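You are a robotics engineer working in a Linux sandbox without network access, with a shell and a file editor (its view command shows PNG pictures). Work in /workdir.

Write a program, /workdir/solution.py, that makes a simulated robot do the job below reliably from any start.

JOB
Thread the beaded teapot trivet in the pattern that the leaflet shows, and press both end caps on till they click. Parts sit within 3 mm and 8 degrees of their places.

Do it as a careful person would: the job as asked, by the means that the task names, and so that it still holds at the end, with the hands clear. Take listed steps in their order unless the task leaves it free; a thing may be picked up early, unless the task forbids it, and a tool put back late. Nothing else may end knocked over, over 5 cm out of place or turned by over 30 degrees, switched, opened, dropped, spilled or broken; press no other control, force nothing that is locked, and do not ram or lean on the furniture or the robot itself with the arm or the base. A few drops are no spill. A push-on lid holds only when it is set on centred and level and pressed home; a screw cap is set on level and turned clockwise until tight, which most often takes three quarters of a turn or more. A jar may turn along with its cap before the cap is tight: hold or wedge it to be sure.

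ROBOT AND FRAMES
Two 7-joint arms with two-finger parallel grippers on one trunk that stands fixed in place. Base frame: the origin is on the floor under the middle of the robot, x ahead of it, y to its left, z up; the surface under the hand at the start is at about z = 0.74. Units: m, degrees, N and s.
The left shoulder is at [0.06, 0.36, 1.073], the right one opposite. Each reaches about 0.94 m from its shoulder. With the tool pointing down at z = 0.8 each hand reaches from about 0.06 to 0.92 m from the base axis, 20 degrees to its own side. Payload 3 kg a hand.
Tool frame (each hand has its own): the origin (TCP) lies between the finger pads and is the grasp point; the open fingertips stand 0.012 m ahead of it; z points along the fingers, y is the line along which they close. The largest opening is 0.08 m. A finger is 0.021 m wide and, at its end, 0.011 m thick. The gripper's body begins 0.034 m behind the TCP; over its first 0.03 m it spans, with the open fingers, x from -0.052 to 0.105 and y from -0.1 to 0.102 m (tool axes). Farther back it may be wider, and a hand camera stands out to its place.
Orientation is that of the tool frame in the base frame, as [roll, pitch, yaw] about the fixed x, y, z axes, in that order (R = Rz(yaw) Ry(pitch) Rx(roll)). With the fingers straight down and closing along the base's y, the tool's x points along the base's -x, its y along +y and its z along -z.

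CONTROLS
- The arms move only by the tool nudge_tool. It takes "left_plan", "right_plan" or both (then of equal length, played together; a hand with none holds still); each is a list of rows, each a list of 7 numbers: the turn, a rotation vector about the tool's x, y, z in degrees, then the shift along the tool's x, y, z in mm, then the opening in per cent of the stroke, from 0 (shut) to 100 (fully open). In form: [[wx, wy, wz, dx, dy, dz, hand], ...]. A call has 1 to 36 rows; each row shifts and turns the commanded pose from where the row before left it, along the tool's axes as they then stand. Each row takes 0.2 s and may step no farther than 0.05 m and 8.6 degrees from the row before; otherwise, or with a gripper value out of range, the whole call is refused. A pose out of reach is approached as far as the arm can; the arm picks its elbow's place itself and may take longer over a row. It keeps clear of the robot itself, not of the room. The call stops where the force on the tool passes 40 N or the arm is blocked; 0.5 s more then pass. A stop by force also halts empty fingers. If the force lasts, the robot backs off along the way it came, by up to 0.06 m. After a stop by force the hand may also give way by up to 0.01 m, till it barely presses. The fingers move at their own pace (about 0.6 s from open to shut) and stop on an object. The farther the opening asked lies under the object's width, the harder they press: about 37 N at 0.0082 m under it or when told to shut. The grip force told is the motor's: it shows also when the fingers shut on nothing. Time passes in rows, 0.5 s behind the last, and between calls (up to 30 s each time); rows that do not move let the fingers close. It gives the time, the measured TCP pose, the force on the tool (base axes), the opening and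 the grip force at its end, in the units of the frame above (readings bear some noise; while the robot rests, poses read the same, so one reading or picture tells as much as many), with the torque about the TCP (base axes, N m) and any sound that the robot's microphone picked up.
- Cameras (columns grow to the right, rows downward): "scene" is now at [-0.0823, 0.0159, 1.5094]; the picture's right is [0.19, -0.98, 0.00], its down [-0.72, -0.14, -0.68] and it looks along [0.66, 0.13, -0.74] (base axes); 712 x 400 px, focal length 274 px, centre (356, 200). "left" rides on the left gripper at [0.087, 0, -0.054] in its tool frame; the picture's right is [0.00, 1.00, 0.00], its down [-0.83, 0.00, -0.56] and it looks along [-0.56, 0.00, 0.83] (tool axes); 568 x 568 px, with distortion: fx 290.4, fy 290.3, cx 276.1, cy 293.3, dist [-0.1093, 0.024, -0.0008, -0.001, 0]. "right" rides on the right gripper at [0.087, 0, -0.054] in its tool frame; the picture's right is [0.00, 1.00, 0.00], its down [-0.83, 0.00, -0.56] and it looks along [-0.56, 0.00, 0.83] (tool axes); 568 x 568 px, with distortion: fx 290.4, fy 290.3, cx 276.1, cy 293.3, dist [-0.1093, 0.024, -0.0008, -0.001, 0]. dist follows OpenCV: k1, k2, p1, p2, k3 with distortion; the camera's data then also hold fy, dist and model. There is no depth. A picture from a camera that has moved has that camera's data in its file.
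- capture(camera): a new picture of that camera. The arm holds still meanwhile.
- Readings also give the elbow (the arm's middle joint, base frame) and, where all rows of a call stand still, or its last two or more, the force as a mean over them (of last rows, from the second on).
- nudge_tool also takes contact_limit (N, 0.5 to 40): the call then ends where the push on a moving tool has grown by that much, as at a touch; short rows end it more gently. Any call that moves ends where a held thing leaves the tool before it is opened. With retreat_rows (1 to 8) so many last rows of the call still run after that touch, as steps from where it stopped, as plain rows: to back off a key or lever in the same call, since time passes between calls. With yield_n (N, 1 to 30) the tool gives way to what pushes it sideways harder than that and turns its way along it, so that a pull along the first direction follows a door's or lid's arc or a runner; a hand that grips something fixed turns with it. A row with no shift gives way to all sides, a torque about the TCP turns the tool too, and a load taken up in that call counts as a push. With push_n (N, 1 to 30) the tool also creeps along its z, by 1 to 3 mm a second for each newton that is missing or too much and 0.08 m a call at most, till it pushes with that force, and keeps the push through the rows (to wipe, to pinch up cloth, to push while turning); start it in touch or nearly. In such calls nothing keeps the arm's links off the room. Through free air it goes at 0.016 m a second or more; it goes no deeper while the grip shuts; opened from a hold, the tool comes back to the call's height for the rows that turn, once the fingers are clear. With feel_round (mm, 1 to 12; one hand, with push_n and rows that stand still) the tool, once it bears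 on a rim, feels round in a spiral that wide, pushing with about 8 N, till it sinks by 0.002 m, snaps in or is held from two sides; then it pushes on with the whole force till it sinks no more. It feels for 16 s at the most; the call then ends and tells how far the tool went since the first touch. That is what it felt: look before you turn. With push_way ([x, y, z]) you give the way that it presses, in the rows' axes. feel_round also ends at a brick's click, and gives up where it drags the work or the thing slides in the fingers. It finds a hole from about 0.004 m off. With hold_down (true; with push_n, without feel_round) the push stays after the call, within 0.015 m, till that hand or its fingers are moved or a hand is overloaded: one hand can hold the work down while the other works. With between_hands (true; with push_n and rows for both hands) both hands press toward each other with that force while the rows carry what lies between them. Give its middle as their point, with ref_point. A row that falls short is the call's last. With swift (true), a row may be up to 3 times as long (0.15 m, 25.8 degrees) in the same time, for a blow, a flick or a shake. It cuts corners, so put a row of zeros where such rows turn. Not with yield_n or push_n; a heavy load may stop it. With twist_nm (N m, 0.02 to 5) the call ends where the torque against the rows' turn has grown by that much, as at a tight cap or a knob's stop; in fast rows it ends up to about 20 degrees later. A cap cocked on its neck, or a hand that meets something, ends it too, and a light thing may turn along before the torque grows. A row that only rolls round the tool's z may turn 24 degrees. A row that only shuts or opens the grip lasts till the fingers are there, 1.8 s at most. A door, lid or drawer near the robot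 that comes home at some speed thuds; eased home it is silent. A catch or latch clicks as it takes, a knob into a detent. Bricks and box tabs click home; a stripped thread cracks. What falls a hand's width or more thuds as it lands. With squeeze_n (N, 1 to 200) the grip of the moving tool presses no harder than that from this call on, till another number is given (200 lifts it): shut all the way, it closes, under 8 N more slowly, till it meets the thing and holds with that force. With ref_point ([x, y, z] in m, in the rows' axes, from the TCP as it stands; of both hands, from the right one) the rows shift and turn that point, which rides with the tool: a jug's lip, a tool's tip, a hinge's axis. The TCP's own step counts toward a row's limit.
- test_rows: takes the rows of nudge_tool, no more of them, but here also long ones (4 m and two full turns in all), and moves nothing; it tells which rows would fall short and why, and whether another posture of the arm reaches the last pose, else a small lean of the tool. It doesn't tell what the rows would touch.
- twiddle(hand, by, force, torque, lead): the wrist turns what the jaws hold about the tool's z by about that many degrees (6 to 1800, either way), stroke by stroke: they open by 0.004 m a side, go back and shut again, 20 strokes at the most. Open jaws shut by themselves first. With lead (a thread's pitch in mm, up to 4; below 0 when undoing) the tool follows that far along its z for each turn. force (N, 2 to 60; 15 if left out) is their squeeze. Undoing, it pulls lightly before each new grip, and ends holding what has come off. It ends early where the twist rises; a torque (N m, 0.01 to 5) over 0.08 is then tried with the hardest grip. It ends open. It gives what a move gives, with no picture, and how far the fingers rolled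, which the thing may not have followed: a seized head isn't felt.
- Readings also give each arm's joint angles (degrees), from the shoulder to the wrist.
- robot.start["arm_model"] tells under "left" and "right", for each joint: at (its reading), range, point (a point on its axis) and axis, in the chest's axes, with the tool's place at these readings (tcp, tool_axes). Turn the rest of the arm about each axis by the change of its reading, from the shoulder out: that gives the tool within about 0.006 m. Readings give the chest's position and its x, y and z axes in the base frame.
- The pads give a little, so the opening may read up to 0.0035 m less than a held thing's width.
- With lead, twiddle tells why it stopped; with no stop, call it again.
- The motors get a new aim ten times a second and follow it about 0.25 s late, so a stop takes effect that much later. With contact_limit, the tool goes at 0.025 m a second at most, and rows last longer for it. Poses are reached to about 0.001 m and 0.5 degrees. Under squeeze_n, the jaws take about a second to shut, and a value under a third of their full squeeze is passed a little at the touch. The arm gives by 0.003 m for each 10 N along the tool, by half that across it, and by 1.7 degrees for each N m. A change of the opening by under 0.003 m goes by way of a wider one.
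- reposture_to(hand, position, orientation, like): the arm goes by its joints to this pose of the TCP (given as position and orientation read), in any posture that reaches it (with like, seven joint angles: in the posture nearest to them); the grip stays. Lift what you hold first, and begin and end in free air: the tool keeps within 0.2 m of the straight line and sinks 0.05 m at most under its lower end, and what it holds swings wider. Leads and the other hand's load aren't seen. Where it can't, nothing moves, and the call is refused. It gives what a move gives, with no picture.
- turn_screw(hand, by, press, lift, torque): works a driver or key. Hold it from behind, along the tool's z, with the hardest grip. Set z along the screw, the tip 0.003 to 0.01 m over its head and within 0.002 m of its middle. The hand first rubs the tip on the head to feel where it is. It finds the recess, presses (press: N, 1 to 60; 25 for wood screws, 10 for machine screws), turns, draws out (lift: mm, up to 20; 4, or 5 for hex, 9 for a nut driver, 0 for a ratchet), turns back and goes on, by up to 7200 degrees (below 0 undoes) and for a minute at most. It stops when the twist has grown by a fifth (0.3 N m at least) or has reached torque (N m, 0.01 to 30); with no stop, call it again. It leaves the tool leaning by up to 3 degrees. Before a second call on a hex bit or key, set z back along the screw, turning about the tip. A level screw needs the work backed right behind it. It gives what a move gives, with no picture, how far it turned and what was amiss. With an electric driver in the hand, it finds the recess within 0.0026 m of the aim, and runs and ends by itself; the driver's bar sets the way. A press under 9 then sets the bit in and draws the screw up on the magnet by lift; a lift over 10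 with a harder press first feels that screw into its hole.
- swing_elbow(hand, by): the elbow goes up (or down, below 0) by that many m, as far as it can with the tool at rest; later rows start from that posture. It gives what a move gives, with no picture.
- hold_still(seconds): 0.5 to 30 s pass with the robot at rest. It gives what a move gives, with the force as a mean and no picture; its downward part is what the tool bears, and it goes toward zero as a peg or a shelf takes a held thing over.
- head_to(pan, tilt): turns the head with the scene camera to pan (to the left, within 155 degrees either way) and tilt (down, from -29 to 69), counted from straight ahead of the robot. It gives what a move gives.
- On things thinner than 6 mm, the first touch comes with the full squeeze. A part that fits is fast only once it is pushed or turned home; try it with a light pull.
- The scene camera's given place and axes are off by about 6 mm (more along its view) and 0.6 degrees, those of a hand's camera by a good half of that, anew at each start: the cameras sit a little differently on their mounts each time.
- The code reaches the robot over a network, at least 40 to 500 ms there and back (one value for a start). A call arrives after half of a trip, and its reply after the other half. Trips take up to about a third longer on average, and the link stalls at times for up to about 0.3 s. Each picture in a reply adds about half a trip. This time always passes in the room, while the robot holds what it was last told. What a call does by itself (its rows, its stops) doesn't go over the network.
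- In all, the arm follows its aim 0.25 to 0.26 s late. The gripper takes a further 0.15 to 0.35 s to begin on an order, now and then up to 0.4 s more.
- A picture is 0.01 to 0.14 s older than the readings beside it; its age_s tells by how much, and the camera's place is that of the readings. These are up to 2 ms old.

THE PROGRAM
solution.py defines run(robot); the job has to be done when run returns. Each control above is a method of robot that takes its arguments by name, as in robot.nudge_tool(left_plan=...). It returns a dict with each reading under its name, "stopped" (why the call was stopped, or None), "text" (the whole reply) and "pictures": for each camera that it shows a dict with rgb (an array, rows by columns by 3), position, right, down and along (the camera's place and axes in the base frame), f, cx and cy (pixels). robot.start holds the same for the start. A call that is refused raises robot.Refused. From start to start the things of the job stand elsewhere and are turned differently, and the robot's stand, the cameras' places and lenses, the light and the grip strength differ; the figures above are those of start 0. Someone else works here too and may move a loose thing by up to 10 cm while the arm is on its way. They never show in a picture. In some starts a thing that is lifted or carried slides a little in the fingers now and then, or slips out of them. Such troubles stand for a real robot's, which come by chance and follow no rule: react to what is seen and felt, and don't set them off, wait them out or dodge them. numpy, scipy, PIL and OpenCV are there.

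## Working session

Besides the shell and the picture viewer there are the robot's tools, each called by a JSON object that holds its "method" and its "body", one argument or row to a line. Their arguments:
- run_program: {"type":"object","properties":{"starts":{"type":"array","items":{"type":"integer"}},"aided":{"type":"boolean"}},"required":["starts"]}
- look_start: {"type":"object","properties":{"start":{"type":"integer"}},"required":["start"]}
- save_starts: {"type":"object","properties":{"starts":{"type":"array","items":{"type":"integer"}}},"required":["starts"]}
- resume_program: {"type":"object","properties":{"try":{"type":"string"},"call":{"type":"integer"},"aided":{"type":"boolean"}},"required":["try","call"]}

Start 0 reads:
time: 0.0
left_position: [0.5061, 0.3389, 1.0455]
left_orientation: [180.0, 0.0, -180.0]
left_contact_force: [0.1, 0.4, 0.1]
left_ft_torque: [0.04, 0.02, -0.01]
left_finger_gap: 0.08
left_gripper_force: 0.1
left_joint angles: [1.5, -15.6, 1.2, 139.7, 0.4, 55.9, 2.4]
left_elbow: [0.0546, 0.3549, 1.3993]
right_position: [0.5005, -0.1541, 1.0482]
right_orientation: [-180.0, 0.0, -180.0]
right_contact_force: [0.3, -0.1, -0.2]
right_ft_torque: [0.0, 0.0, -0.01]
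right_finger_gap: 0.08
right_gripper_force: 0.0
right_joint angles: [19.1, -9.0, 5.8, 132.4, 1.1, 56.6, 24.2]
right_elbow: [0.0865, -0.3443, 1.3953]
chest position: [0.0, 0.0001, 1.0731]
chest axes: [[1.0, 0.0, 0.0], [0.0, 1.0, 0.0], [0.0, 0.0, 1.0]]
head pan, tilt: [11.1, 47.4]
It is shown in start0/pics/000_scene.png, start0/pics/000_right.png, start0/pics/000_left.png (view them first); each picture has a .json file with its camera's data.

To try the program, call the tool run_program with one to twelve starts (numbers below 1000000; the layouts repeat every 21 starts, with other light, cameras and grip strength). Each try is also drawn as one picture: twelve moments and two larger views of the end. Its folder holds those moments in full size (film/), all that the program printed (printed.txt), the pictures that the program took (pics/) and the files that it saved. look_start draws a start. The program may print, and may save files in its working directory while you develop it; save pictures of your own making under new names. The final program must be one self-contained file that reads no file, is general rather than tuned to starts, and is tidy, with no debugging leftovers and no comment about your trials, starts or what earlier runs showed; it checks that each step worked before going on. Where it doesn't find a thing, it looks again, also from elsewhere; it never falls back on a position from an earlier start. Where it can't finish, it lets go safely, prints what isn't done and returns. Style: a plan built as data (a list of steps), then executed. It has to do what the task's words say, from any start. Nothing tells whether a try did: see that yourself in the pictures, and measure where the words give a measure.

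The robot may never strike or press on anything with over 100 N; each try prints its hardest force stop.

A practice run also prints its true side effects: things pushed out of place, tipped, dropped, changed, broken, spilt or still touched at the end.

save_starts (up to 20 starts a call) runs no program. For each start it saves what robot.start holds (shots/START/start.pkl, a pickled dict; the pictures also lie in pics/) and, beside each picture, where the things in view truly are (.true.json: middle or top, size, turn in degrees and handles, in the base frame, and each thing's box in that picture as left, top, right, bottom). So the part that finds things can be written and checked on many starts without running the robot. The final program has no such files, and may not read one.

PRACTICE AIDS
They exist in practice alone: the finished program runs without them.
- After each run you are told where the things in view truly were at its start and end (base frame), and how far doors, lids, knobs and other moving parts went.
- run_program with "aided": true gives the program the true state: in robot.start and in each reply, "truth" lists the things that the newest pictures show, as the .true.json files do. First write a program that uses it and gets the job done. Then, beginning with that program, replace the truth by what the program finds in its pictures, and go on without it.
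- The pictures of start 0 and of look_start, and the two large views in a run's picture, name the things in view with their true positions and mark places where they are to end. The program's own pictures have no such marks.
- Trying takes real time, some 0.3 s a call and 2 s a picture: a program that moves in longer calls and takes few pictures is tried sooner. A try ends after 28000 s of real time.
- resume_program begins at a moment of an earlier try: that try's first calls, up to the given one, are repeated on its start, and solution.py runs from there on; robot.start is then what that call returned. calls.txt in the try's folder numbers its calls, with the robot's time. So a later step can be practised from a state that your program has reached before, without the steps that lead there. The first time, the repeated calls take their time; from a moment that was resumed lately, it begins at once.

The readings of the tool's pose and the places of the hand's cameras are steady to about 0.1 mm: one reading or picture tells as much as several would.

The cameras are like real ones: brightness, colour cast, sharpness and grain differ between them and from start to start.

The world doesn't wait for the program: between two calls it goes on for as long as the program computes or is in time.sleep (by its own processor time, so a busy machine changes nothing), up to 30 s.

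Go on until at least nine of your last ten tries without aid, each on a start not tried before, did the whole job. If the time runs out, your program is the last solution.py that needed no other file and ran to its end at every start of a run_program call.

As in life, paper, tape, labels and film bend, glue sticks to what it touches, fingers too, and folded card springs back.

```bash
cd /workdir; ls -laR . | head -50; cat start0/pics/*.json; nproc; free -g; python3 -V; pip list 2>/dev/null | head -80
```

```text
.:
total 16
drwxr-xr-x  4 agent agent 4096 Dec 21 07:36 .
drwxr-xr-x 22 root  root  4096 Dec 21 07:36 ..
drwxr-xr-x  2 agent agent 4096 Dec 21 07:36 pics
drwxr-xr-x  3 agent agent 4096 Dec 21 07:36 start0

./pics:
total 8
drwxr-xr-x 2 agent agent 4096 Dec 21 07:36 .
drwxr-xr-x 4 agent agent 4096 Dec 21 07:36 ..

./start0:
total 12
drwxr-xr-x 3 agent agent 4096 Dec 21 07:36 .
drwxr-xr-x 4 agent agent 4096 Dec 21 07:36 ..
drwxr-xr-x 2 agent agent 4096 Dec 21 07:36 pics

./start0/pics:
total 1176
drwxr-xr-x 2 agent agent   4096 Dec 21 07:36 .
drwxr-xr-x 3 agent agent   4096 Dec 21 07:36 ..
-rw-r--r-- 1 agent agent    275 Jan  1  1970 000_left.json
-rw-r--r-- 1 agent agent 395220 Jan  1  1970 000_left.png
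-rw-r--r-- 1 agent agent    275 Jan  1  1970 000_right.json
-rw-r--r-- 1 agent agent 391685 Jan  1  1970 000_right.png
-rw-r--r-- 1 agent agent    199 Jan  1  1970 000_scene.json
-rw-r--r-- 1 agent agent 392494 Jan  1  1970 000_scene.png
{"position": [0.4197, 0.3397, 1.0985], "right": [0.0003, 1.0, -0.0003], "down": [0.8268, -0.0002, 0.5626], "along": [0.5626, -0.0004, -0.8268], "f": 290.4, "cx": 276.1, "cy": 293.3, "fy": 290.3, "dist": [-0.1093, 0.024, -0.0008, -0.001, 0], "model": "radial", "age_s": 0.037}{"position": [0.4147, -0.1542, 1.1027], "right": [0.0004, 1.0, -0.0004], "down": [0.8268, -0.0001, 0.5625], "along": [0.5625, -0.0006, -0.8268], "f": 290.4, "cx": 276.1, "cy": 293.3, "fy": 290.3, "dist": [-0.1093, 0.024, -0.0008, -0.001, 0], "model": "radial", "age_s": 0.02}{"position": [-0.0823, 0.0159, 1.5094], "right": [0.1918, -0.9814, 0.0], "down": [-0.7221, -0.1411, -0.6773], "along": [0.6647, 0.1299, -0.7358], "f": 274.2, "cx": 356.0, "cy": 200.0, "age_s": 0.049}2
               total        used        free      shared  buff/cache   available
Mem:               3           0           3           0           0           3
Swap:              0           0           0
Python 3.13.15
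```

View /workdir/start0/pics/000_scene.png

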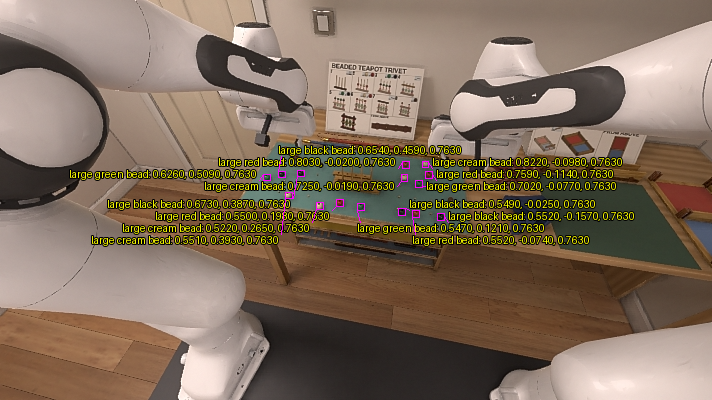

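View /workdir/start0/pics/000_right.png

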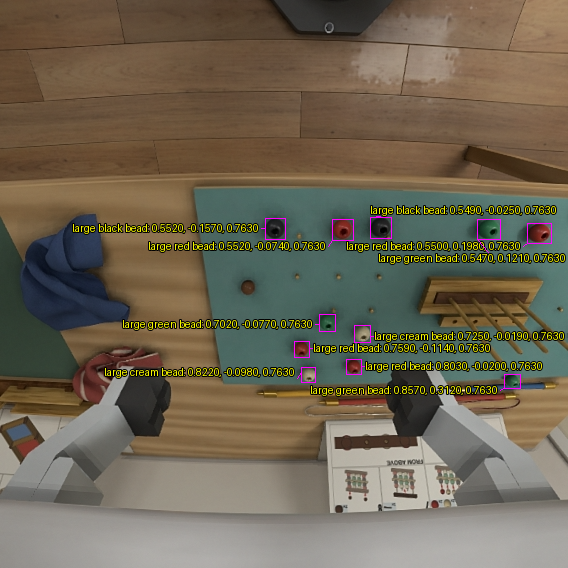

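View /workdir/start0/pics/000_left.png

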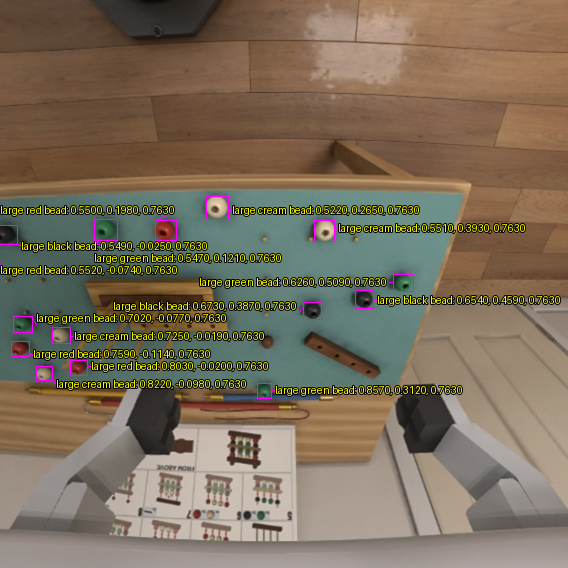

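{"method": "save_starts", "body": {
  "starts": [0,1,2,3,4,5,6,7,8,9,10,11,12,13,14,15,16,17,18,19]
}}

```text
shots/0: start.pkl, pics/000_scene.true.json, pics/000_right.true.json, pics/000_left.true.json
shots/1: start.pkl, pics/000_scene.true.json, pics/000_right.true.json, pics/000_left.true.json
shots/2: start.pkl, pics/000_scene.true.json, pics/000_right.true.json, pics/000_left.true.json
shots/3: start.pkl, pics/000_scene.true.json, pics/000_right.true.json, pics/000_left.true.json
shots/4: start.pkl, pics/000_scene.true.json, pics/000_right.true.json, pics/000_left.true.json
shots/5: start.pkl, pics/000_scene.true.json, pics/000_right.true.json, pics/000_left.true.json
shots/6: start.pkl, pics/000_scene.true.json, pics/000_right.true.json, pics/000_left.true.json
shots/7: start.pkl, pics/000_scene.true.json, pics/000_right.true.json, pics/000_left.true.json
shots/8: start.pkl, pics/000_scene.true.json, pics/000_right.true.json, pics/000_left.true.json
shots/9: start.pkl, pics/000_scene.true.json, pics/000_right.true.json, pics/000_left.true.json
shots/10: start.pkl, pics/000_scene.true.json, pics/000_right.true.json, pics/000_left.true.json
shots/11: start.pkl, pics/000_scene.true.json, pics/000_right.true.json, pics/000_left.true.json
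shots/12: start.pkl, pics/000_scene.true.json, pics/000_right.true.json, pics/000_left.true.json
shots/13: start.pkl, pics/000_scene.true.json, pics/000_right.true.json, pics/000_left.true.json
shots/14: start.pkl, pics/000_scene.true.json, pics/000_right.true.json, pics/000_left.true.json
shots/15: start.pkl, pics/000_scene.true.json, pics/000_right.true.json, pics/000_left.true.json
shots/16: start.pkl, pics/000_scene.true.json, pics/000_right.true.json, pics/000_left.true.json
shots/17: start.pkl, pics/000_scene.true.json, pics/000_right.true.json, pics/000_left.true.json
shots/18: start.pkl, pics/000_scene.true.json, pics/000_right.true.json, pics/000_left.true.json
shots/19: start.pkl, pics/000_scene.true.json, pics/000_right.true.json, pics/000_left.true.json
```

```bash
cd /workdir; ls -R shots | head -40; python3 -c "import numpy, scipy, cv2, PIL; print(numpy.__version__, scipy.__version__, cv2.__version__, PIL.__version__)"
```

```text
shots:
0
1
10
11
12
13
14
15
16
17
18
19
2
3
4
5
6
7
8
9

shots/0:
pics
start.pkl

shots/0/pics:
000_left.json
000_left.png
000_left.true.json
000_right.json
000_right.png
000_right.true.json
000_scene.json
000_scene.png
000_scene.true.json

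shots/1:
pics
start.pkl
2.3.5 1.16.1 4.12.0 12.3.0
```

```bash
cd /workdir; cat shots/0/pics/000_scene.true.json | python3 -m json.tool | head -150; python3 -c "
import pickle
d=pickle.load(open('shots/0/start.pkl','rb'))
for k,v in d.items():
    if k=='pictures':
        for c,p in v.items(): print(c,{a:(b if a!='rgb' else b.shape) for a,b in p.items()})
    else: print(k,':',v)
"
```

```text
{
    "time_s": 0.0,
    "things": [
        {
            "name": "large red bead",
            "centre": [
                0.803,
                -0.02,
                0.763
            ],
            "size": [
                0.025,
                0.025,
                0.022
            ],
            "yaw": 3.0,
            "tilt": 0,
            "foot_top_z": [
                0.752,
                0.774
            ],
            "box": [
                402,
                161,
                409,
                168
            ]
        },
        {
            "name": "large cream bead",
            "centre": [
                0.822,
                -0.098,
                0.763
            ],
            "size": [
                0.025,
                0.025,
                0.022
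            ],
            "yaw": 24.0,
            "tilt": 0,
            "foot_top_z": [
                0.752,
                0.774
            ],
            "box": [
                422,
                161,
                428,
                167
            ]
        },
        {
            "name": "large cream bead",
            "centre": [
                0.725,
                -0.019,
                0.763
            ],
            "size": [
                0.025,
                0.025,
                0.022
            ],
            "yaw": 94.0,
            "tilt": 0,
            "foot_top_z": [
                0.752,
                0.774
            ],
            "box": [
                401,
                174,
                407,
                181
            ]
        },
        {
            "name": "large red bead",
            "centre": [
                0.55,
                0.198,
                0.763
            ],
            "size": [
                0.025,
                0.025,
                0.022
            ],
            "yaw": -131.0,
            "tilt": 0,
            "foot_top_z": [
                0.752,
                0.774
            ],
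            "box": [
                336,
                199,
                343,
                206
            ]
        },
        {
            "name": "large black bead",
            "centre": [
                0.549,
                -0.025,
                0.763
            ],
            "size": [
                0.025,
                0.025,
                0.022
            ],
            "yaw": -174.0,
            "tilt": 0,
            "foot_top_z": [
                0.752,
                0.774
            ],
            "box": [
                398,
                208,
                405,
                215
            ]
        },
        {
            "name": "large green bead",
            "centre": [
                0.547,
                0.121,
                0.763
            ],
            "size": [
                0.025,
                0.025,
                0.022
            ],
            "yaw": 129.0,
            "tilt": 0,
            "foot_top_z": [
                0.752,
                0.774
            ],
            "box": [
                357,
                203,
                364,
stopped : None
text : time: 0.0
left_position: [0.5061, 0.3389, 1.0455]
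left_orientation: [180.0, 0.0, -180.0]
left_contact_force: [0.1, 0.4, 0.1]
left_ft_torque: [0.04, 0.02, -0.01]
left_finger_gap: 0.08
left_gripper_force: 0.1
left_joint angles: [1.5, -15.6, 1.2, 139.7, 0.4, 55.9, 2.4]
left_elbow: [0.0546, 0.3549, 1.3993]
right_position: [0.5005, -0.1541, 1.0482]
right_orientation: [-180.0, 0.0, -180.0]
right_contact_force: [0.3, -0.1, -0.2]
right_ft_torque: [0.0, 0.0, -0.01]
right_finger_gap: 0.08
right_gripper_force: 0.0
right_joint angles: [19.1, -9.0, 5.8, 132.4, 1.1, 56.6, 24.2]
right_elbow: [0.0865, -0.3443, 1.3953]
chest position: [0.0, 0.0001, 1.0731]
chest axes: [[1.0, 0.0, 0.0], [0.0, 1.0, 0.0], [0.0, 0.0, 1.0]]
head pan, tilt: [11.1, 47.4]
time : 0.0
left_position : [0.5061, 0.3389, 1.0455]
left_orientation : [180.0, 0.0, -180.0]
left_contact_force : [0.1, 0.4, 0.1]
left_ft_torque : [0.04, 0.02, -0.01]
left_finger_gap : 0.08
left_gripper_force : 0.1
left_joint angles : [1.5, -15.6, 1.2, 139.7, 0.4, 55.9, 2.4]
left_elbow : [0.0546, 0.3549, 1.3993]
right_position : [0.5005, -0.1541, 1.0482]
right_orientation : [-180.0, 0.0, -180.0]
right_contact_force : [0.3, -0.1, -0.2]
right_ft_torque : [0.0, 0.0, -0.01]
right_finger_gap : 0.08
right_gripper_force : 0.0
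right_joint angles : [19.1, -9.0, 5.8, 132.4, 1.1, 56.6, 24.2]
right_elbow : [0.0865, -0.3443, 1.3953]
chest position : [0.0, 0.0001, 1.0731]
chest axes : [[1.0, 0.0, 0.0], [0.0, 1.0, 0.0], [0.0, 0.0, 1.0]]
head pan, tilt : [11.1, 47.4]
scene {'position': array([-0.0823,  0.0159,  1.5094]), 'right': array([ 0.1918, -0.9814,  0.    ]), 'down': array([-0.7221, -0.1411, -0.6773]), 'along': array([ 0.6647,  0.1299, -0.7358]), 'f': 274.2, 'cx': 356.0, 'cy': 200.0, 'age_s': 0.049, 'rgb': (400, 712, 3)}
right {'position': array([ 0.4147, -0.1542,  1.1027]), 'right': array([ 4.e-04,  1.e+00, -4.e-04]), 'down': array([ 8.268e-01, -1.000e-04,  5.625e-01]), 'along': array([ 5.625e-01, -6.000e-04, -8.268e-01]), 'f': 290.4, 'cx': 276.1, 'cy': 293.3, 'fy': 290.3, 'dist': array([-0.1093,  0.024 , -0.0008, -0.001 ,  0.    ]), 'model': 'radial', 'age_s': 0.02, 'rgb': (568, 568, 3)}
left {'position': array([0.4197, 0.3397, 1.0985]), 'right': array([ 3.e-04,  1.e+00, -3.e-04]), 'down': array([ 8.268e-01, -2.000e-04,  5.626e-01]), 'along': array([ 5.626e-01, -4.000e-04, -8.268e-01]), 'f': 290.4, 'cx': 276.1, 'cy': 293.3, 'fy': 290.3, 'dist': array([-0.1093,  0.024 , -0.0008, -0.001 ,  0.    ]), 'model': 'radial', 'age_s': 0.037, 'rgb': (568, 568, 3)}
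arm_model : {'left': {'at': [1.5, -15.63, 1.16, 139.73, 0.38, 55.89, 2.41], 'range': [[-164.0, 164.0], [-99.0, 99.0], [-164.0, 164.0], [6.0, 174.0], [-164.0, 164.0], [-33.0, 179.0], [-209.0, 119.0]], 'point': [[0.06, 0.36, 0.0], [0.06, 0.36, 0.0], [-0.0251, 0.3622, 0.3043], [0.0543, 0.3585, 0.3265], [0.4181, 0.3427, 0.1795], [0.4181, 0.3427, 0.1795], [0.506, 0.339, 0.0725]], 'axis': [[0.0, 0.0, -1.0], [0.0261, 0.9997, 0.0], [0.2693, -0.007, -0.963], [0.0456, 0.9989, 0.0055], [-0.8272, 0.0347, 0.5608], [0.042, 0.9991, 0.0], [0.0001, 0.0, 1.0]], 'slides': [False, False, False, False, False, False, False], 'tcp': [0.506, 0.339, -0.0275], 'tool_axes': [[-1.0, -0.0001, 0.0001], [-0.0001, 1.0, 0.0], [-0.0001, 0.0, -1.0]]}, 'right': {'at': [19.08, -8.98, 5.8, 132.36, 1.09, 56.59, 24.22], 'range': [[-164.0, 164.0], [-99.0, 99.0], [-164.0, 164.0], [6.0, 174.0], [-164.0, 164.0], [-33.0, 179.0], [-209.0, 119.0]], 'point': [[0.06, -0.36, 0.0], [0.06, -0.36, 0.0], [0.0134, -0.3761, 0.3121], [0.0873, -0.3417, 0.3249], [0.4204, -0.1902, 0.1823], [0.4204, -0.1902, 0.1823], [0.5006, -0.1541, 0.0753]], 'axis': [[0.0, 0.0, 1.0], [-0.3269, 0.9451, 0.0], [-0.1476, -0.051, 0.9877], [-0.4196, 0.9076, -0.0158], [0.7613, 0.3424, -0.5507], [-0.4102, 0.912, 0.0], [-0.0002, 0.0, -1.0]], 'slides': [False, False, False, False, False, False, False], 'tcp': [0.5006, -0.1541, -0.0247], 'tool_axes': [[-1.0, 0.0, 0.0002], [0.0, 1.0, 0.0], [-0.0002, 0.0, -1.0]]}}
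```

View /workdir/shots/0/pics/000_scene.png

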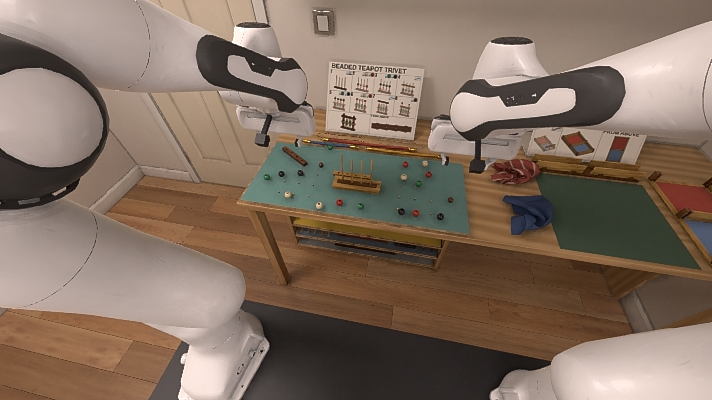

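```bash
cd /workdir; python3 -c "
import json,collections
for s in range(20):
    names=collections.Counter()
    keys=set()
    for c in ['scene']:
        d=json.load(open(f'shots/{s}/pics/000_{c}.true.json'))
        keys|=set(d.keys())
        for t in d['things']: names[t['name']]+=1
    print(s,keys,dict(names))
d=json.load(open('shots/0/pics/000_scene.true.json'))
for t in d['things']: print(t)
"
python3 -c "
from PIL import Image
im=Image.open('/workdir/shots/0/pics/000_scene.png').crop((230,50,480,240)).resize((1250,950),Image.LANCZOS); im.save('/tmp/a.png')
"
```

```text
0 {'time_s', 'things'} {'large red bead': 4, 'large cream bead': 4, 'large black bead': 4, 'large green bead': 4}
1 {'time_s', 'things'} {'large red bead': 4, 'large cream bead': 4, 'large black bead': 4, 'large green bead': 4}
2 {'time_s', 'things'} {'large red bead': 4, 'large cream bead': 4, 'large black bead': 4, 'large green bead': 4}
3 {'time_s', 'things'} {'large red bead': 4, 'large cream bead': 4, 'large black bead': 4, 'large green bead': 4}
4 {'time_s', 'things'} {'large red bead': 4, 'large cream bead': 4, 'large black bead': 4, 'large green bead': 4}
5 {'time_s', 'things'} {'large red bead': 4, 'large cream bead': 4, 'large black bead': 4, 'large green bead': 4}
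6 {'time_s', 'things'} {'large red bead': 4, 'large cream bead': 4, 'large black bead': 4, 'large green bead': 4}
7 {'time_s', 'things'} {'large red bead': 4, 'large cream bead': 4, 'large black bead': 4, 'large green bead': 4}
8 {'time_s', 'things'} {'large red bead': 4, 'large cream bead': 4, 'large black bead': 4, 'large green bead': 4}
9 {'time_s', 'things'} {'large red bead': 4, 'large cream bead': 4, 'large black bead': 4, 'large green bead': 4}
10 {'time_s', 'things'} {'large red bead': 4, 'large cream bead': 4, 'large black bead': 4, 'large green bead': 4}
11 {'time_s', 'things'} {'large red bead': 4, 'large cream bead': 4, 'large black bead': 4, 'large green bead': 4}
12 {'time_s', 'things'} {'large red bead': 4, 'large cream bead': 4, 'large black bead': 4, 'large green bead': 4}
13 {'time_s', 'things'} {'large red bead': 4, 'large cream bead': 4, 'large black bead': 4, 'large green bead': 4}
14 {'time_s', 'things'} {'large red bead': 4, 'large cream bead': 4, 'large black bead': 4, 'large green bead': 4}
15 {'time_s', 'things'} {'large red bead': 4, 'large cream bead': 4, 'large black bead': 4, 'large green bead': 4}
16 {'time_s', 'things'} {'large red bead': 4, 'large cream bead': 4, 'large black bead': 4, 'large green bead': 4}
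17 {'time_s', 'things'} {'large red bead': 4, 'large cream bead': 4, 'large black bead': 4, 'large green bead': 4}
18 {'time_s', 'things'} {'large red bead': 4, 'large cream bead': 4, 'large black bead': 4, 'large green bead': 4}
19 {'time_s', 'things'} {'large red bead': 4, 'large cream bead': 4, 'large black bead': 4, 'large green bead': 4}
{'name': 'large red bead', 'centre': [0.803, -0.02, 0.763], 'size': [0.025, 0.025, 0.022], 'yaw': 3.0, 'tilt': 0, 'foot_top_z': [0.752, 0.774], 'box': [402, 161, 409, 168]}
{'name': 'large cream bead', 'centre': [0.822, -0.098, 0.763], 'size': [0.025, 0.025, 0.022], 'yaw': 24.0, 'tilt': 0, 'foot_top_z': [0.752, 0.774], 'box': [422, 161, 428, 167]}
{'name': 'large cream bead', 'centre': [0.725, -0.019, 0.763], 'size': [0.025, 0.025, 0.022], 'yaw': 94.0, 'tilt': 0, 'foot_top_z': [0.752, 0.774], 'box': [401, 174, 407, 181]}
{'name': 'large red bead', 'centre': [0.55, 0.198, 0.763], 'size': [0.025, 0.025, 0.022], 'yaw': -131.0, 'tilt': 0, 'foot_top_z': [0.752, 0.774], 'box': [336, 199, 343, 206]}
{'name': 'large black bead', 'centre': [0.549, -0.025, 0.763], 'size': [0.025, 0.025, 0.022], 'yaw': -174.0, 'tilt': 0, 'foot_top_z': [0.752, 0.774], 'box': [398, 208, 405, 215]}
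{'name': 'large green bead', 'centre': [0.547, 0.121, 0.763], 'size': [0.025, 0.025, 0.022], 'yaw': 129.0, 'tilt': 0, 'foot_top_z': [0.752, 0.774], 'box': [357, 203, 364, 210]}
{'name': 'large green bead', 'centre': [0.702, -0.077, 0.763], 'size': [0.025, 0.025, 0.022], 'yaw': 80.0, 'tilt': 0, 'foot_top_z': [0.752, 0.774], 'box': [415, 180, 422, 187]}
{'name': 'large black bead', 'centre': [0.552, -0.157, 0.763], 'size': [0.025, 0.025, 0.022], 'yaw': -24.0, 'tilt': 0, 'foot_top_z': [0.752, 0.774], 'box': [437, 213, 444, 220]}
{'name': 'large black bead', 'centre': [0.654, 0.459, 0.763], 'size': [0.025, 0.025, 0.022], 'yaw': 112.0, 'tilt': 0, 'foot_top_z': [0.752, 0.774], 'box': [278, 171, 285, 177]}
{'name': 'large green bead', 'centre': [0.857, 0.312, 0.763], 'size': [0.025, 0.025, 0.022], 'yaw': -44.0, 'tilt': 0, 'foot_top_z': [0.752, 0.774]}
{'name': 'large green bead', 'centre': [0.626, 0.509, 0.763], 'size': [0.025, 0.025, 0.022], 'yaw': 163.0, 'tilt': 0, 'foot_top_z': [0.752, 0.774], 'box': [263, 174, 270, 180]}
{'name': 'large black bead', 'centre': [0.673, 0.387, 0.763], 'size': [0.025, 0.025, 0.022], 'yaw': 71.0, 'tilt': 0, 'foot_top_z': [0.752, 0.774], 'box': [297, 170, 304, 176]}
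{'name': 'large red bead', 'centre': [0.552, -0.074, 0.763], 'size': [0.025, 0.025, 0.022], 'yaw': -139.0, 'tilt': 2, 'foot_top_z': [0.752, 0.775], 'box': [412, 210, 419, 217]}
{'name': 'large cream bead', 'centre': [0.522, 0.265, 0.763], 'size': [0.025, 0.025, 0.022], 'yaw': -96.0, 'tilt': 0, 'foot_top_z': [0.752, 0.774], 'box': [316, 202, 323, 209]}
{'name': 'large cream bead', 'centre': [0.551, 0.393, 0.763], 'size': [0.025, 0.025, 0.022], 'yaw': 155.0, 'tilt': 0, 'foot_top_z': [0.752, 0.774], 'box': [285, 192, 292, 198]}
{'name': 'large red bead', 'centre': [0.759, -0.114, 0.763], 'size': [0.025, 0.025, 0.022], 'yaw': 21.0, 'tilt': 0, 'foot_top_z': [0.752, 0.774], 'box': [425, 171, 432, 178]}
```

View /tmp/a.png

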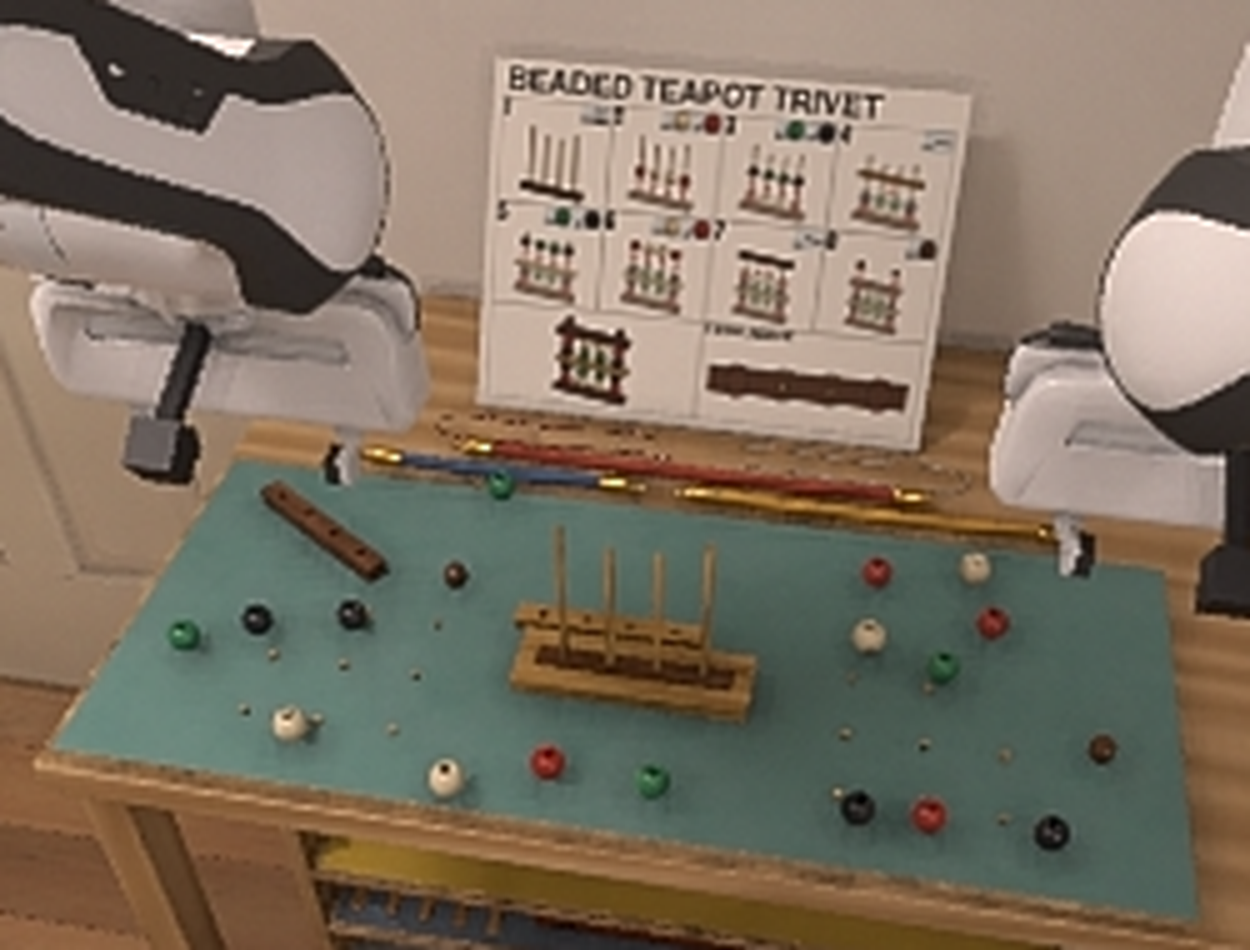

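```bash
cd /workdir; python3 -c "
from PIL import Image
W=Image.new('RGB',(712*2,400*3))
for i,s in enumerate(range(1,7)):
    W.paste(Image.open(f'shots/{s}/pics/000_scene.png'),((i%2)*712,(i//2)*400))
W.save('/tmp/a.png')
"
```

```text
(no output)
```

View /tmp/a.png

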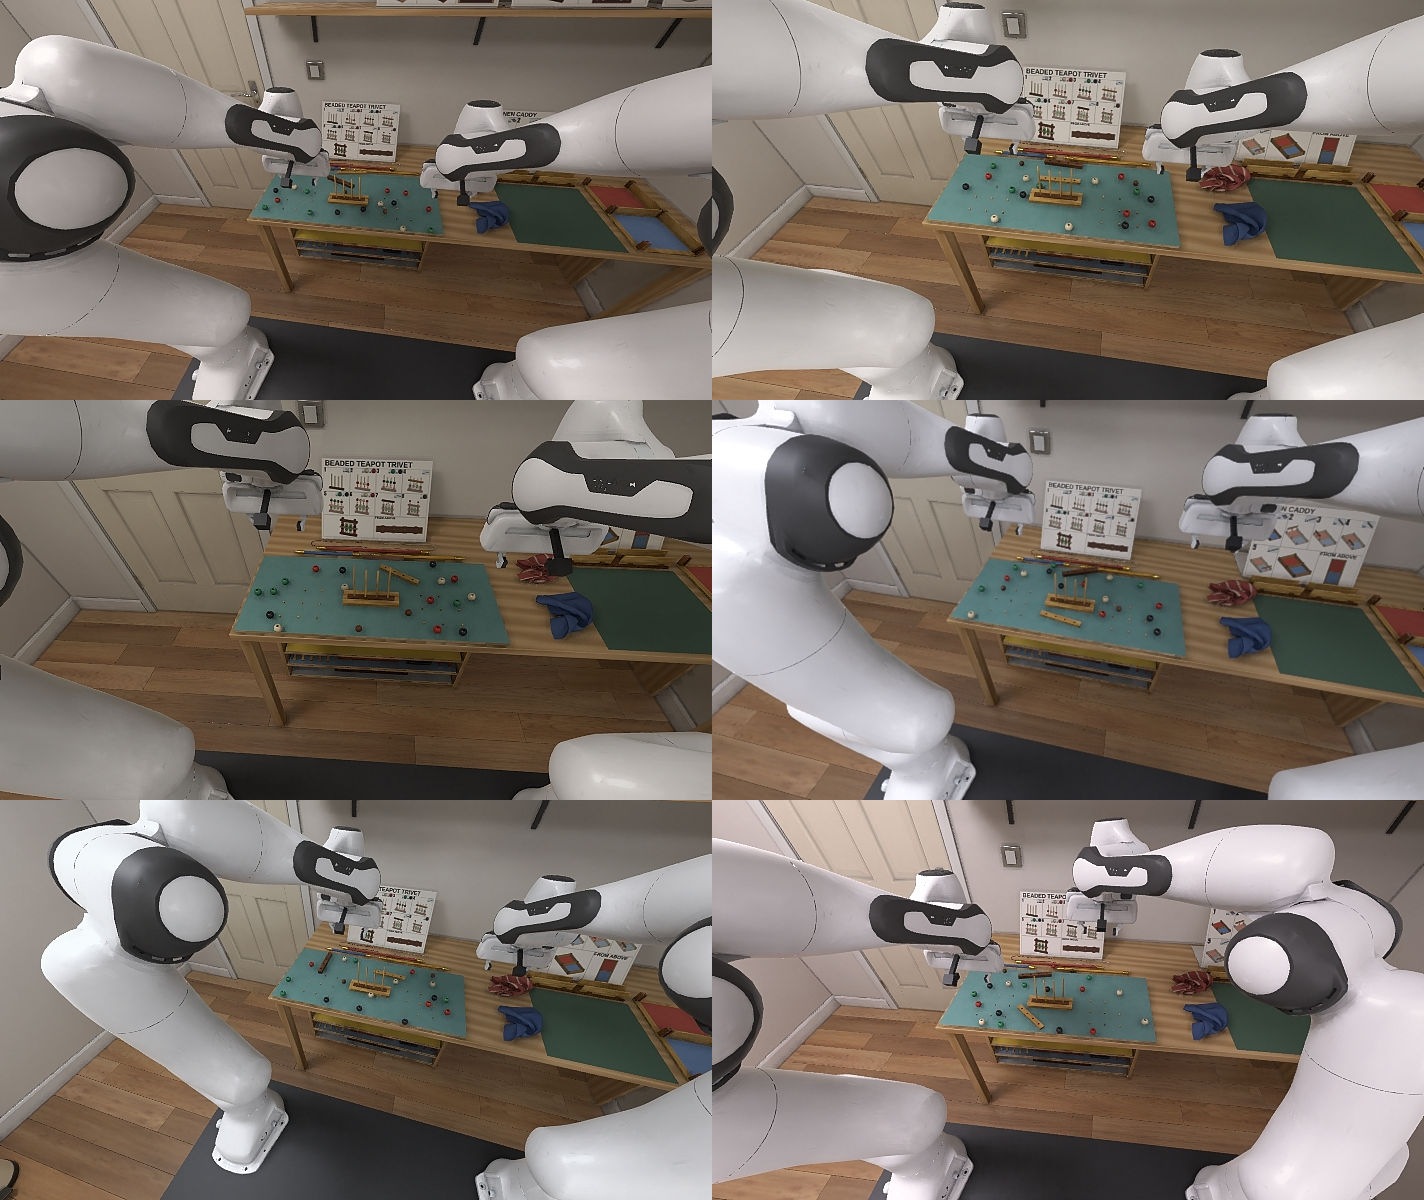

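{"method": "look_start", "body": {
  "start": 3
}}

```text
time: 0.0
left_position: [0.5273, 0.2163, 1.1143]
left_orientation: [-180.0, 0.0, -180.0]
left_contact_force: [0.3, 0.4, -0.5]
left_ft_torque: [0.01, 0.01, 0.0]
left_finger_gap: 0.08
left_gripper_force: 0.0
left_joint angles: [10.5, -11.9, 6.2, 125.4, 1.4, 66.5, 16.0]
left_elbow: [0.0723, 0.347, 1.4008]
right_position: [0.431, -0.2941, 1.1113]
right_orientation: [-180.0, 0.0, 180.0]
right_contact_force: [0.0, -0.5, 0.5]
right_ft_torque: [-0.03, 0.01, 0.02]
right_finger_gap: 0.0799
right_gripper_force: 0.1
right_joint angles: [4.7, -32.3, 4.7, 144.0, 2.7, 68.2, 7.7]
right_elbow: [-0.0377, -0.3626, 1.3851]
chest position: [0.0, -0.0001, 1.0731]
chest axes: [[1.0, 0.0004, 0.0], [-0.0004, 1.0, 0.0], [0.0, 0.0, 1.0]]
head pan, tilt: [3.1, 46.2]
pictures: runs/002_start3/pics/000_scene.png, runs/002_start3/pics/000_right.png, runs/002_start3/pics/000_left.png
```

```bash
cd /workdir; python3 -c "
import pickle,json,numpy as np
for s in range(20):
    d=pickle.load(open(f'shots/{s}/start.pkl','rb'))
    t=json.load(open(f'shots/{s}/pics/000_scene.true.json'))['things']
    c=np.array([x['centre'] for x in t])
    p=d['pictures']
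    print(s,d['left_position'],d['left_orientation'],d['right_position'],d['right_orientation'],'z',c[:,2].min(),c[:,2].max(),'x',c[:,0].min(),c[:,0].max(),'y',c[:,1].min(),c[:,1].max(),'tilt',max(x['tilt'] for x in t), t[0]['size'])
    print('    ',d['chest position'],d['head pan, tilt'],p['scene']['f'],p['scene']['rgb'].shape,p['left']['f'],p['left']['rgb'].shape,p['left']['dist'],p['right']['f'])
"
```

```text
0 [0.5061, 0.3389, 1.0455] [180.0, 0.0, -180.0] [0.5005, -0.1541, 1.0482] [-180.0, 0.0, -180.0] z 0.763 0.763 x 0.522 0.857 y -0.157 0.509 tilt 2 [0.025, 0.025, 0.022]
     [0.0, 0.0001, 1.0731] [11.1, 47.4] 274.2 (400, 712, 3) 290.4 (568, 568, 3) [-0.1093  0.024  -0.0008 -0.001   0.    ] 290.4
1 [0.4902, 0.2705, 1.0325] [-180.0, 0.0, 180.0] [0.4893, -0.2044, 1.0205] [180.0, 0.0, -180.0] z 0.763 0.763 x 0.557 0.888 y -0.204 0.514 tilt 4 [0.025, 0.025, 0.022]
     [0.0, 0.0, 1.0729] [7.0, 43.8] 241.4 (400, 712, 3) 290.4 (568, 568, 3) [-0.1093  0.024  -0.0008 -0.001   0.    ] 290.4
2 [0.463, 0.2602, 1.1003] [180.0, 0.0, -180.0] [0.5291, -0.1869, 1.0246] [-180.0, 0.0, -180.0] z 0.763 0.763 x 0.527 0.795 y -0.174 0.485 tilt 0 [0.025, 0.025, 0.022]
     [0.0001, -0.0001, 1.0731] [8.4, 45.5] 306.6 (400, 712, 3) 290.4 (568, 568, 3) [-0.1093  0.024  -0.0008 -0.001   0.    ] 290.4
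3 [0.5273, 0.2163, 1.1143] [-180.0, 0.0, -180.0] [0.431, -0.2941, 1.1113] [-180.0, 0.0, 180.0] z 0.763 0.763 x 0.512 0.839 y -0.323 0.38 tilt 0 [0.025, 0.025, 0.022]
     [0.0, -0.0001, 1.0731] [3.1, 46.2] 321.1 (400, 712, 3) 290.4 (568, 568, 3) [-0.1093  0.024  -0.0008 -0.001   0.    ] 290.4
4 [0.6006, 0.3478, 1.0803] [180.0, 0.0, -180.0] [0.5917, -0.2271, 1.1122] [180.0, 0.0, -180.0] z 0.763 0.763 x 0.52 0.861 y -0.172 0.509 tilt 0 [0.025, 0.025, 0.022]
     [-0.0, 0.0001, 1.0731] [12.0, 44.7] 282.3 (400, 712, 3) 290.4 (568, 568, 3) [-0.1093  0.024  -0.0008 -0.001   0.    ] 290.4
5 [0.571, 0.2213, 1.0845] [180.0, 0.0, -180.0] [0.6144, -0.2902, 1.0088] [-180.0, 0.0, 180.0] z 0.763 0.763 x 0.508 0.823 y -0.18 0.529 tilt 2 [0.025, 0.025, 0.022]
     [0.0001, 0.0002, 1.0731] [15.8, 48.2] 239.9 (400, 712, 3) 290.4 (568, 568, 3) [-0.1093  0.024  -0.0008 -0.001   0.    ] 290.4
6 [0.4568, 0.3382, 1.0452] [-180.0, 0.0, -180.0] [0.6354, -0.0173, 1.112] [-180.0, 0.0, 180.0] z 0.752 0.763 x 0.514 0.909 y -0.219 0.482 tilt 43 [0.025, 0.025, 0.022]
     [0.0002, 0.0, 1.0731] [5.7, 45.0] 260.6 (400, 712, 3) 290.4 (568, 568, 3) [-0.1093  0.024  -0.0008 -0.001   0.    ] 290.4
7 [0.6408, 0.2158, 1.0481] [180.0, 0.0, -180.0] [0.5837, -0.1689, 1.0866] [180.0, 0.0, -180.0] z 0.763 0.763 x 0.502 0.807 y -0.322 0.426 tilt 0 [0.025, 0.025, 0.022]
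     [0.0001, 0.0, 1.0728] [7.1, 46.2] 280.6 (400, 712, 3) 290.4 (568, 568, 3) [-0.1093  0.024  -0.0008 -0.001   0.    ] 290.4
8 [0.4753, 0.2127, 1.0457] [180.0, 0.0, -180.0] [0.5877, -0.1834, 1.1033] [180.0, 0.0, 180.0] z 0.763 0.763 x 0.573 0.821 y -0.228 0.444 tilt 2 [0.025, 0.025, 0.022]
     [-0.0, -0.0, 1.0732] [11.6, 45.7] 258.3 (400, 712, 3) 290.4 (568, 568, 3) [-0.1093  0.024  -0.0008 -0.001   0.    ] 290.4
9 [0.5396, 0.3286, 1.021] [180.0, 0.0, -180.0] [0.4813, -0.061, 1.0461] [180.0, 0.0, -180.0] z 0.763 0.763 x 0.461 0.805 y -0.217 0.521 tilt 0 [0.025, 0.025, 0.022]
     [-0.0001, -0.0, 1.073] [11.4, 48.5] 249.3 (400, 712, 3) 290.4 (568, 568, 3) [-0.1093  0.024  -0.0008 -0.001   0.    ] 290.4
10 [0.4601, 0.2364, 1.1073] [-180.0, 0.0, -180.0] [0.5239, -0.2247, 1.0802] [180.0, 0.0, -180.0] z 0.752 0.763 x 0.461 0.831 y -0.273 0.481 tilt 98 [0.025, 0.025, 0.022]
     [0.0001, 0.0001, 1.073] [11.2, 48.6] 255.8 (400, 712, 3) 290.4 (568, 568, 3) [-0.1093  0.024  -0.0008 -0.001   0.    ] 290.4
11 [0.5793, 0.2456, 1.0112] [-180.0, 0.0, 180.0] [0.5731, -0.2546, 1.0688] [180.0, 0.0, 180.0] z 0.752 0.763 x 0.521 0.877 y -0.29 0.418 tilt 67 [0.025, 0.025, 0.022]
     [0.0, -0.0001, 1.0729] [6.7, 46.2] 280.5 (400, 712, 3) 290.4 (568, 568, 3) [-0.1093  0.024  -0.0008 -0.001   0.    ] 290.4
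12 [0.6066, 0.1816, 1.02] [180.0, 0.0, -180.0] [0.5683, -0.3335, 1.0216] [-180.0, 0.0, 180.0] z 0.752 0.763 x 0.526 0.878 y -0.244 0.478 tilt 82 [0.025, 0.025, 0.022]
     [-0.0, -0.0002, 1.073] [7.1, 45.1] 294.4 (400, 712, 3) 290.4 (568, 568, 3) [-0.1093  0.024  -0.0008 -0.001   0.    ] 290.4
13 [0.5135, 0.3148, 1.0632] [-180.0, 0.0, 180.0] [0.647, -0.199, 1.0953] [-180.0, 0.0, 180.0] z 0.763 0.763 x 0.524 0.863 y -0.163 0.576 tilt 4 [0.025, 0.025, 0.022]
     [-0.0002, -0.0, 1.0732] [18.8, 47.6] 325.6 (400, 712, 3) 290.4 (568, 568, 3) [-0.1093  0.024  -0.0008 -0.001   0.    ] 290.4
14 [0.5221, 0.2021, 1.1113] [-180.0, 0.0, 180.0] [0.4658, -0.2581, 1.115] [-180.0, 0.0, 180.0] z 0.752 0.763 x 0.515 0.882 y -0.262 0.454 tilt 95 [0.025, 0.025, 0.022]
     [0.0001, 0.0, 1.0728] [2.0, 46.7] 329.8 (400, 712, 3) 290.4 (568, 568, 3) [-0.1093  0.024  -0.0008 -0.001   0.    ] 290.4
15 [0.5887, 0.2755, 1.1137] [-180.0, 0.0, -180.0] [0.4942, -0.1512, 1.0904] [-180.0, 0.0, -179.9] z 0.763 0.763 x 0.529 0.861 y -0.166 0.479 tilt 1 [0.025, 0.025, 0.022]
     [-0.0001, 0.0001, 1.073] [9.9, 46.1] 319.3 (400, 712, 3) 290.4 (568, 568, 3) [-0.1093  0.024  -0.0008 -0.001   0.    ] 290.4
16 [0.5455, 0.1777, 1.0391] [-180.0, 0.0, 180.0] [0.4635, -0.2276, 1.0737] [-180.0, 0.0, -180.0] z 0.752 0.763 x 0.469 0.828 y -0.307 0.393 tilt 62 [0.025, 0.025, 0.022]
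     [-0.0, 0.0001, 1.0731] [-2.7, 48.7] 318.6 (400, 712, 3) 290.4 (568, 568, 3) [-0.1093  0.024  -0.0008 -0.001   0.    ] 290.4
17 [0.531, 0.2781, 1.0974] [-180.0, 0.0, 180.0] [0.4764, -0.2223, 1.0719] [180.0, 0.0, 180.0] z 0.763 0.763 x 0.56 0.895 y -0.26 0.464 tilt 0 [0.025, 0.025, 0.022]
     [-0.0001, -0.0, 1.0731] [4.3, 43.9] 318.9 (400, 712, 3) 290.4 (568, 568, 3) [-0.1093  0.024  -0.0008 -0.001   0.    ] 290.4
18 [0.5831, 0.2905, 1.0752] [-180.0, 0.0, -180.0] [0.5406, -0.1142, 1.085] [180.0, 0.0, 180.0] z 0.752 0.763 x 0.507 0.881 y -0.167 0.545 tilt 92 [0.025, 0.025, 0.022]
     [-0.0001, 0.0, 1.0731] [16.1, 47.7] 309.5 (400, 712, 3) 290.4 (568, 568, 3) [-0.1093  0.024  -0.0008 -0.001   0.    ] 290.4
19 [0.6188, 0.2417, 1.0054] [-180.0, 0.0, 180.0] [0.5714, -0.2205, 1.0123] [-180.0, 0.0, 180.0] z 0.763 0.763 x 0.513 0.836 y -0.31 0.417 tilt 0 [0.025, 0.025, 0.022]
     [0.0001, 0.0, 1.0729] [15.1, 38.1] 283.4 (400, 712, 3) 290.4 (568, 568, 3) [-0.1093  0.024  -0.0008 -0.001   0.    ] 290.4
```

```bash
cd /workdir; python3 -c "
import pickle,json,numpy as np
for s in range(20):
    t=json.load(open(f'shots/{s}/pics/000_scene.true.json'))['things']
    for x in t:
        if x['tilt']>1 or x['centre'][2]!=0.763: print(s,x)
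"
python3 -c "
from PIL import Image
W=Image.new('RGB',(568*3,568*2))
for i,(s,c) in enumerate([(10,'left'),(10,'right'),(12,'left'),(12,'right'),(14,'left'),(14,'right')]):
    W.paste(Image.open(f'shots/{s}/pics/000_{c}.png').rotate(180),((i//2)*568,(i%2)*568))
W.save('/tmp/a.png')
"
```

```text
0 {'name': 'large red bead', 'centre': [0.552, -0.074, 0.763], 'size': [0.025, 0.025, 0.022], 'yaw': -139.0, 'tilt': 2, 'foot_top_z': [0.752, 0.775], 'box': [412, 210, 419, 217]}
1 {'name': 'large cream bead', 'centre': [0.557, -0.092, 0.763], 'size': [0.025, 0.025, 0.022], 'yaw': -4.0, 'tilt': 4, 'foot_top_z': [0.751, 0.775]}
5 {'name': 'large black bead', 'centre': [0.508, -0.02, 0.763], 'size': [0.025, 0.025, 0.022], 'yaw': -75.0, 'tilt': 2, 'foot_top_z': [0.751, 0.774], 'box': [402, 219, 408, 225]}
6 {'name': 'large red bead', 'centre': [0.909, 0.18, 0.752], 'size': [0.025, 0.025, 0.022], 'yaw': 41.0, 'tilt': 43, 'foot_top_z': [0.736, 0.769]}
8 {'name': 'large green bead', 'centre': [0.608, -0.048, 0.763], 'size': [0.025, 0.025, 0.022], 'yaw': 134.0, 'tilt': 2, 'foot_top_z': [0.752, 0.775], 'box': [408, 207, 414, 214]}
10 {'name': 'large green bead', 'centre': [0.831, 0.295, 0.752], 'size': [0.025, 0.025, 0.022], 'yaw': 77.0, 'tilt': 98, 'foot_top_z': [0.734, 0.771]}
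11 {'name': 'large cream bead', 'centre': [0.877, 0.204, 0.752], 'size': [0.025, 0.025, 0.022], 'yaw': 22.0, 'tilt': 67, 'foot_top_z': [0.735, 0.77]}
12 {'name': 'large black bead', 'centre': [0.878, 0.226, 0.752], 'size': [0.025, 0.025, 0.022], 'yaw': 95.0, 'tilt': 82, 'foot_top_z': [0.736, 0.768]}
13 {'name': 'large cream bead', 'centre': [0.863, 0.2, 0.763], 'size': [0.025, 0.025, 0.022], 'yaw': 4.0, 'tilt': 4, 'foot_top_z': [0.751, 0.775], 'box': [396, 141, 403, 148]}
14 {'name': 'large green bead', 'centre': [0.882, -0.11, 0.752], 'size': [0.025, 0.025, 0.022], 'yaw': 87.0, 'tilt': 95, 'foot_top_z': [0.734, 0.771], 'box': [393, 151, 400, 158]}
16 {'name': 'large green bead', 'centre': [0.828, 0.121, 0.752], 'size': [0.025, 0.025, 0.022], 'yaw': 90.0, 'tilt': 62, 'foot_top_z': [0.736, 0.768], 'box': [308, 150, 315, 156]}
18 {'name': 'large red bead', 'centre': [0.881, 0.087, 0.752], 'size': [0.025, 0.025, 0.022], 'yaw': 93.0, 'tilt': 92, 'foot_top_z': [0.736, 0.769], 'box': [406, 149, 413, 156]}
18 {'name': 'large cream bead', 'centre': [0.507, 0.411, 0.763], 'size': [0.025, 0.025, 0.022], 'yaw': 67.0, 'tilt': 3, 'foot_top_z': [0.751, 0.775], 'box': [288, 198, 296, 206]}
```

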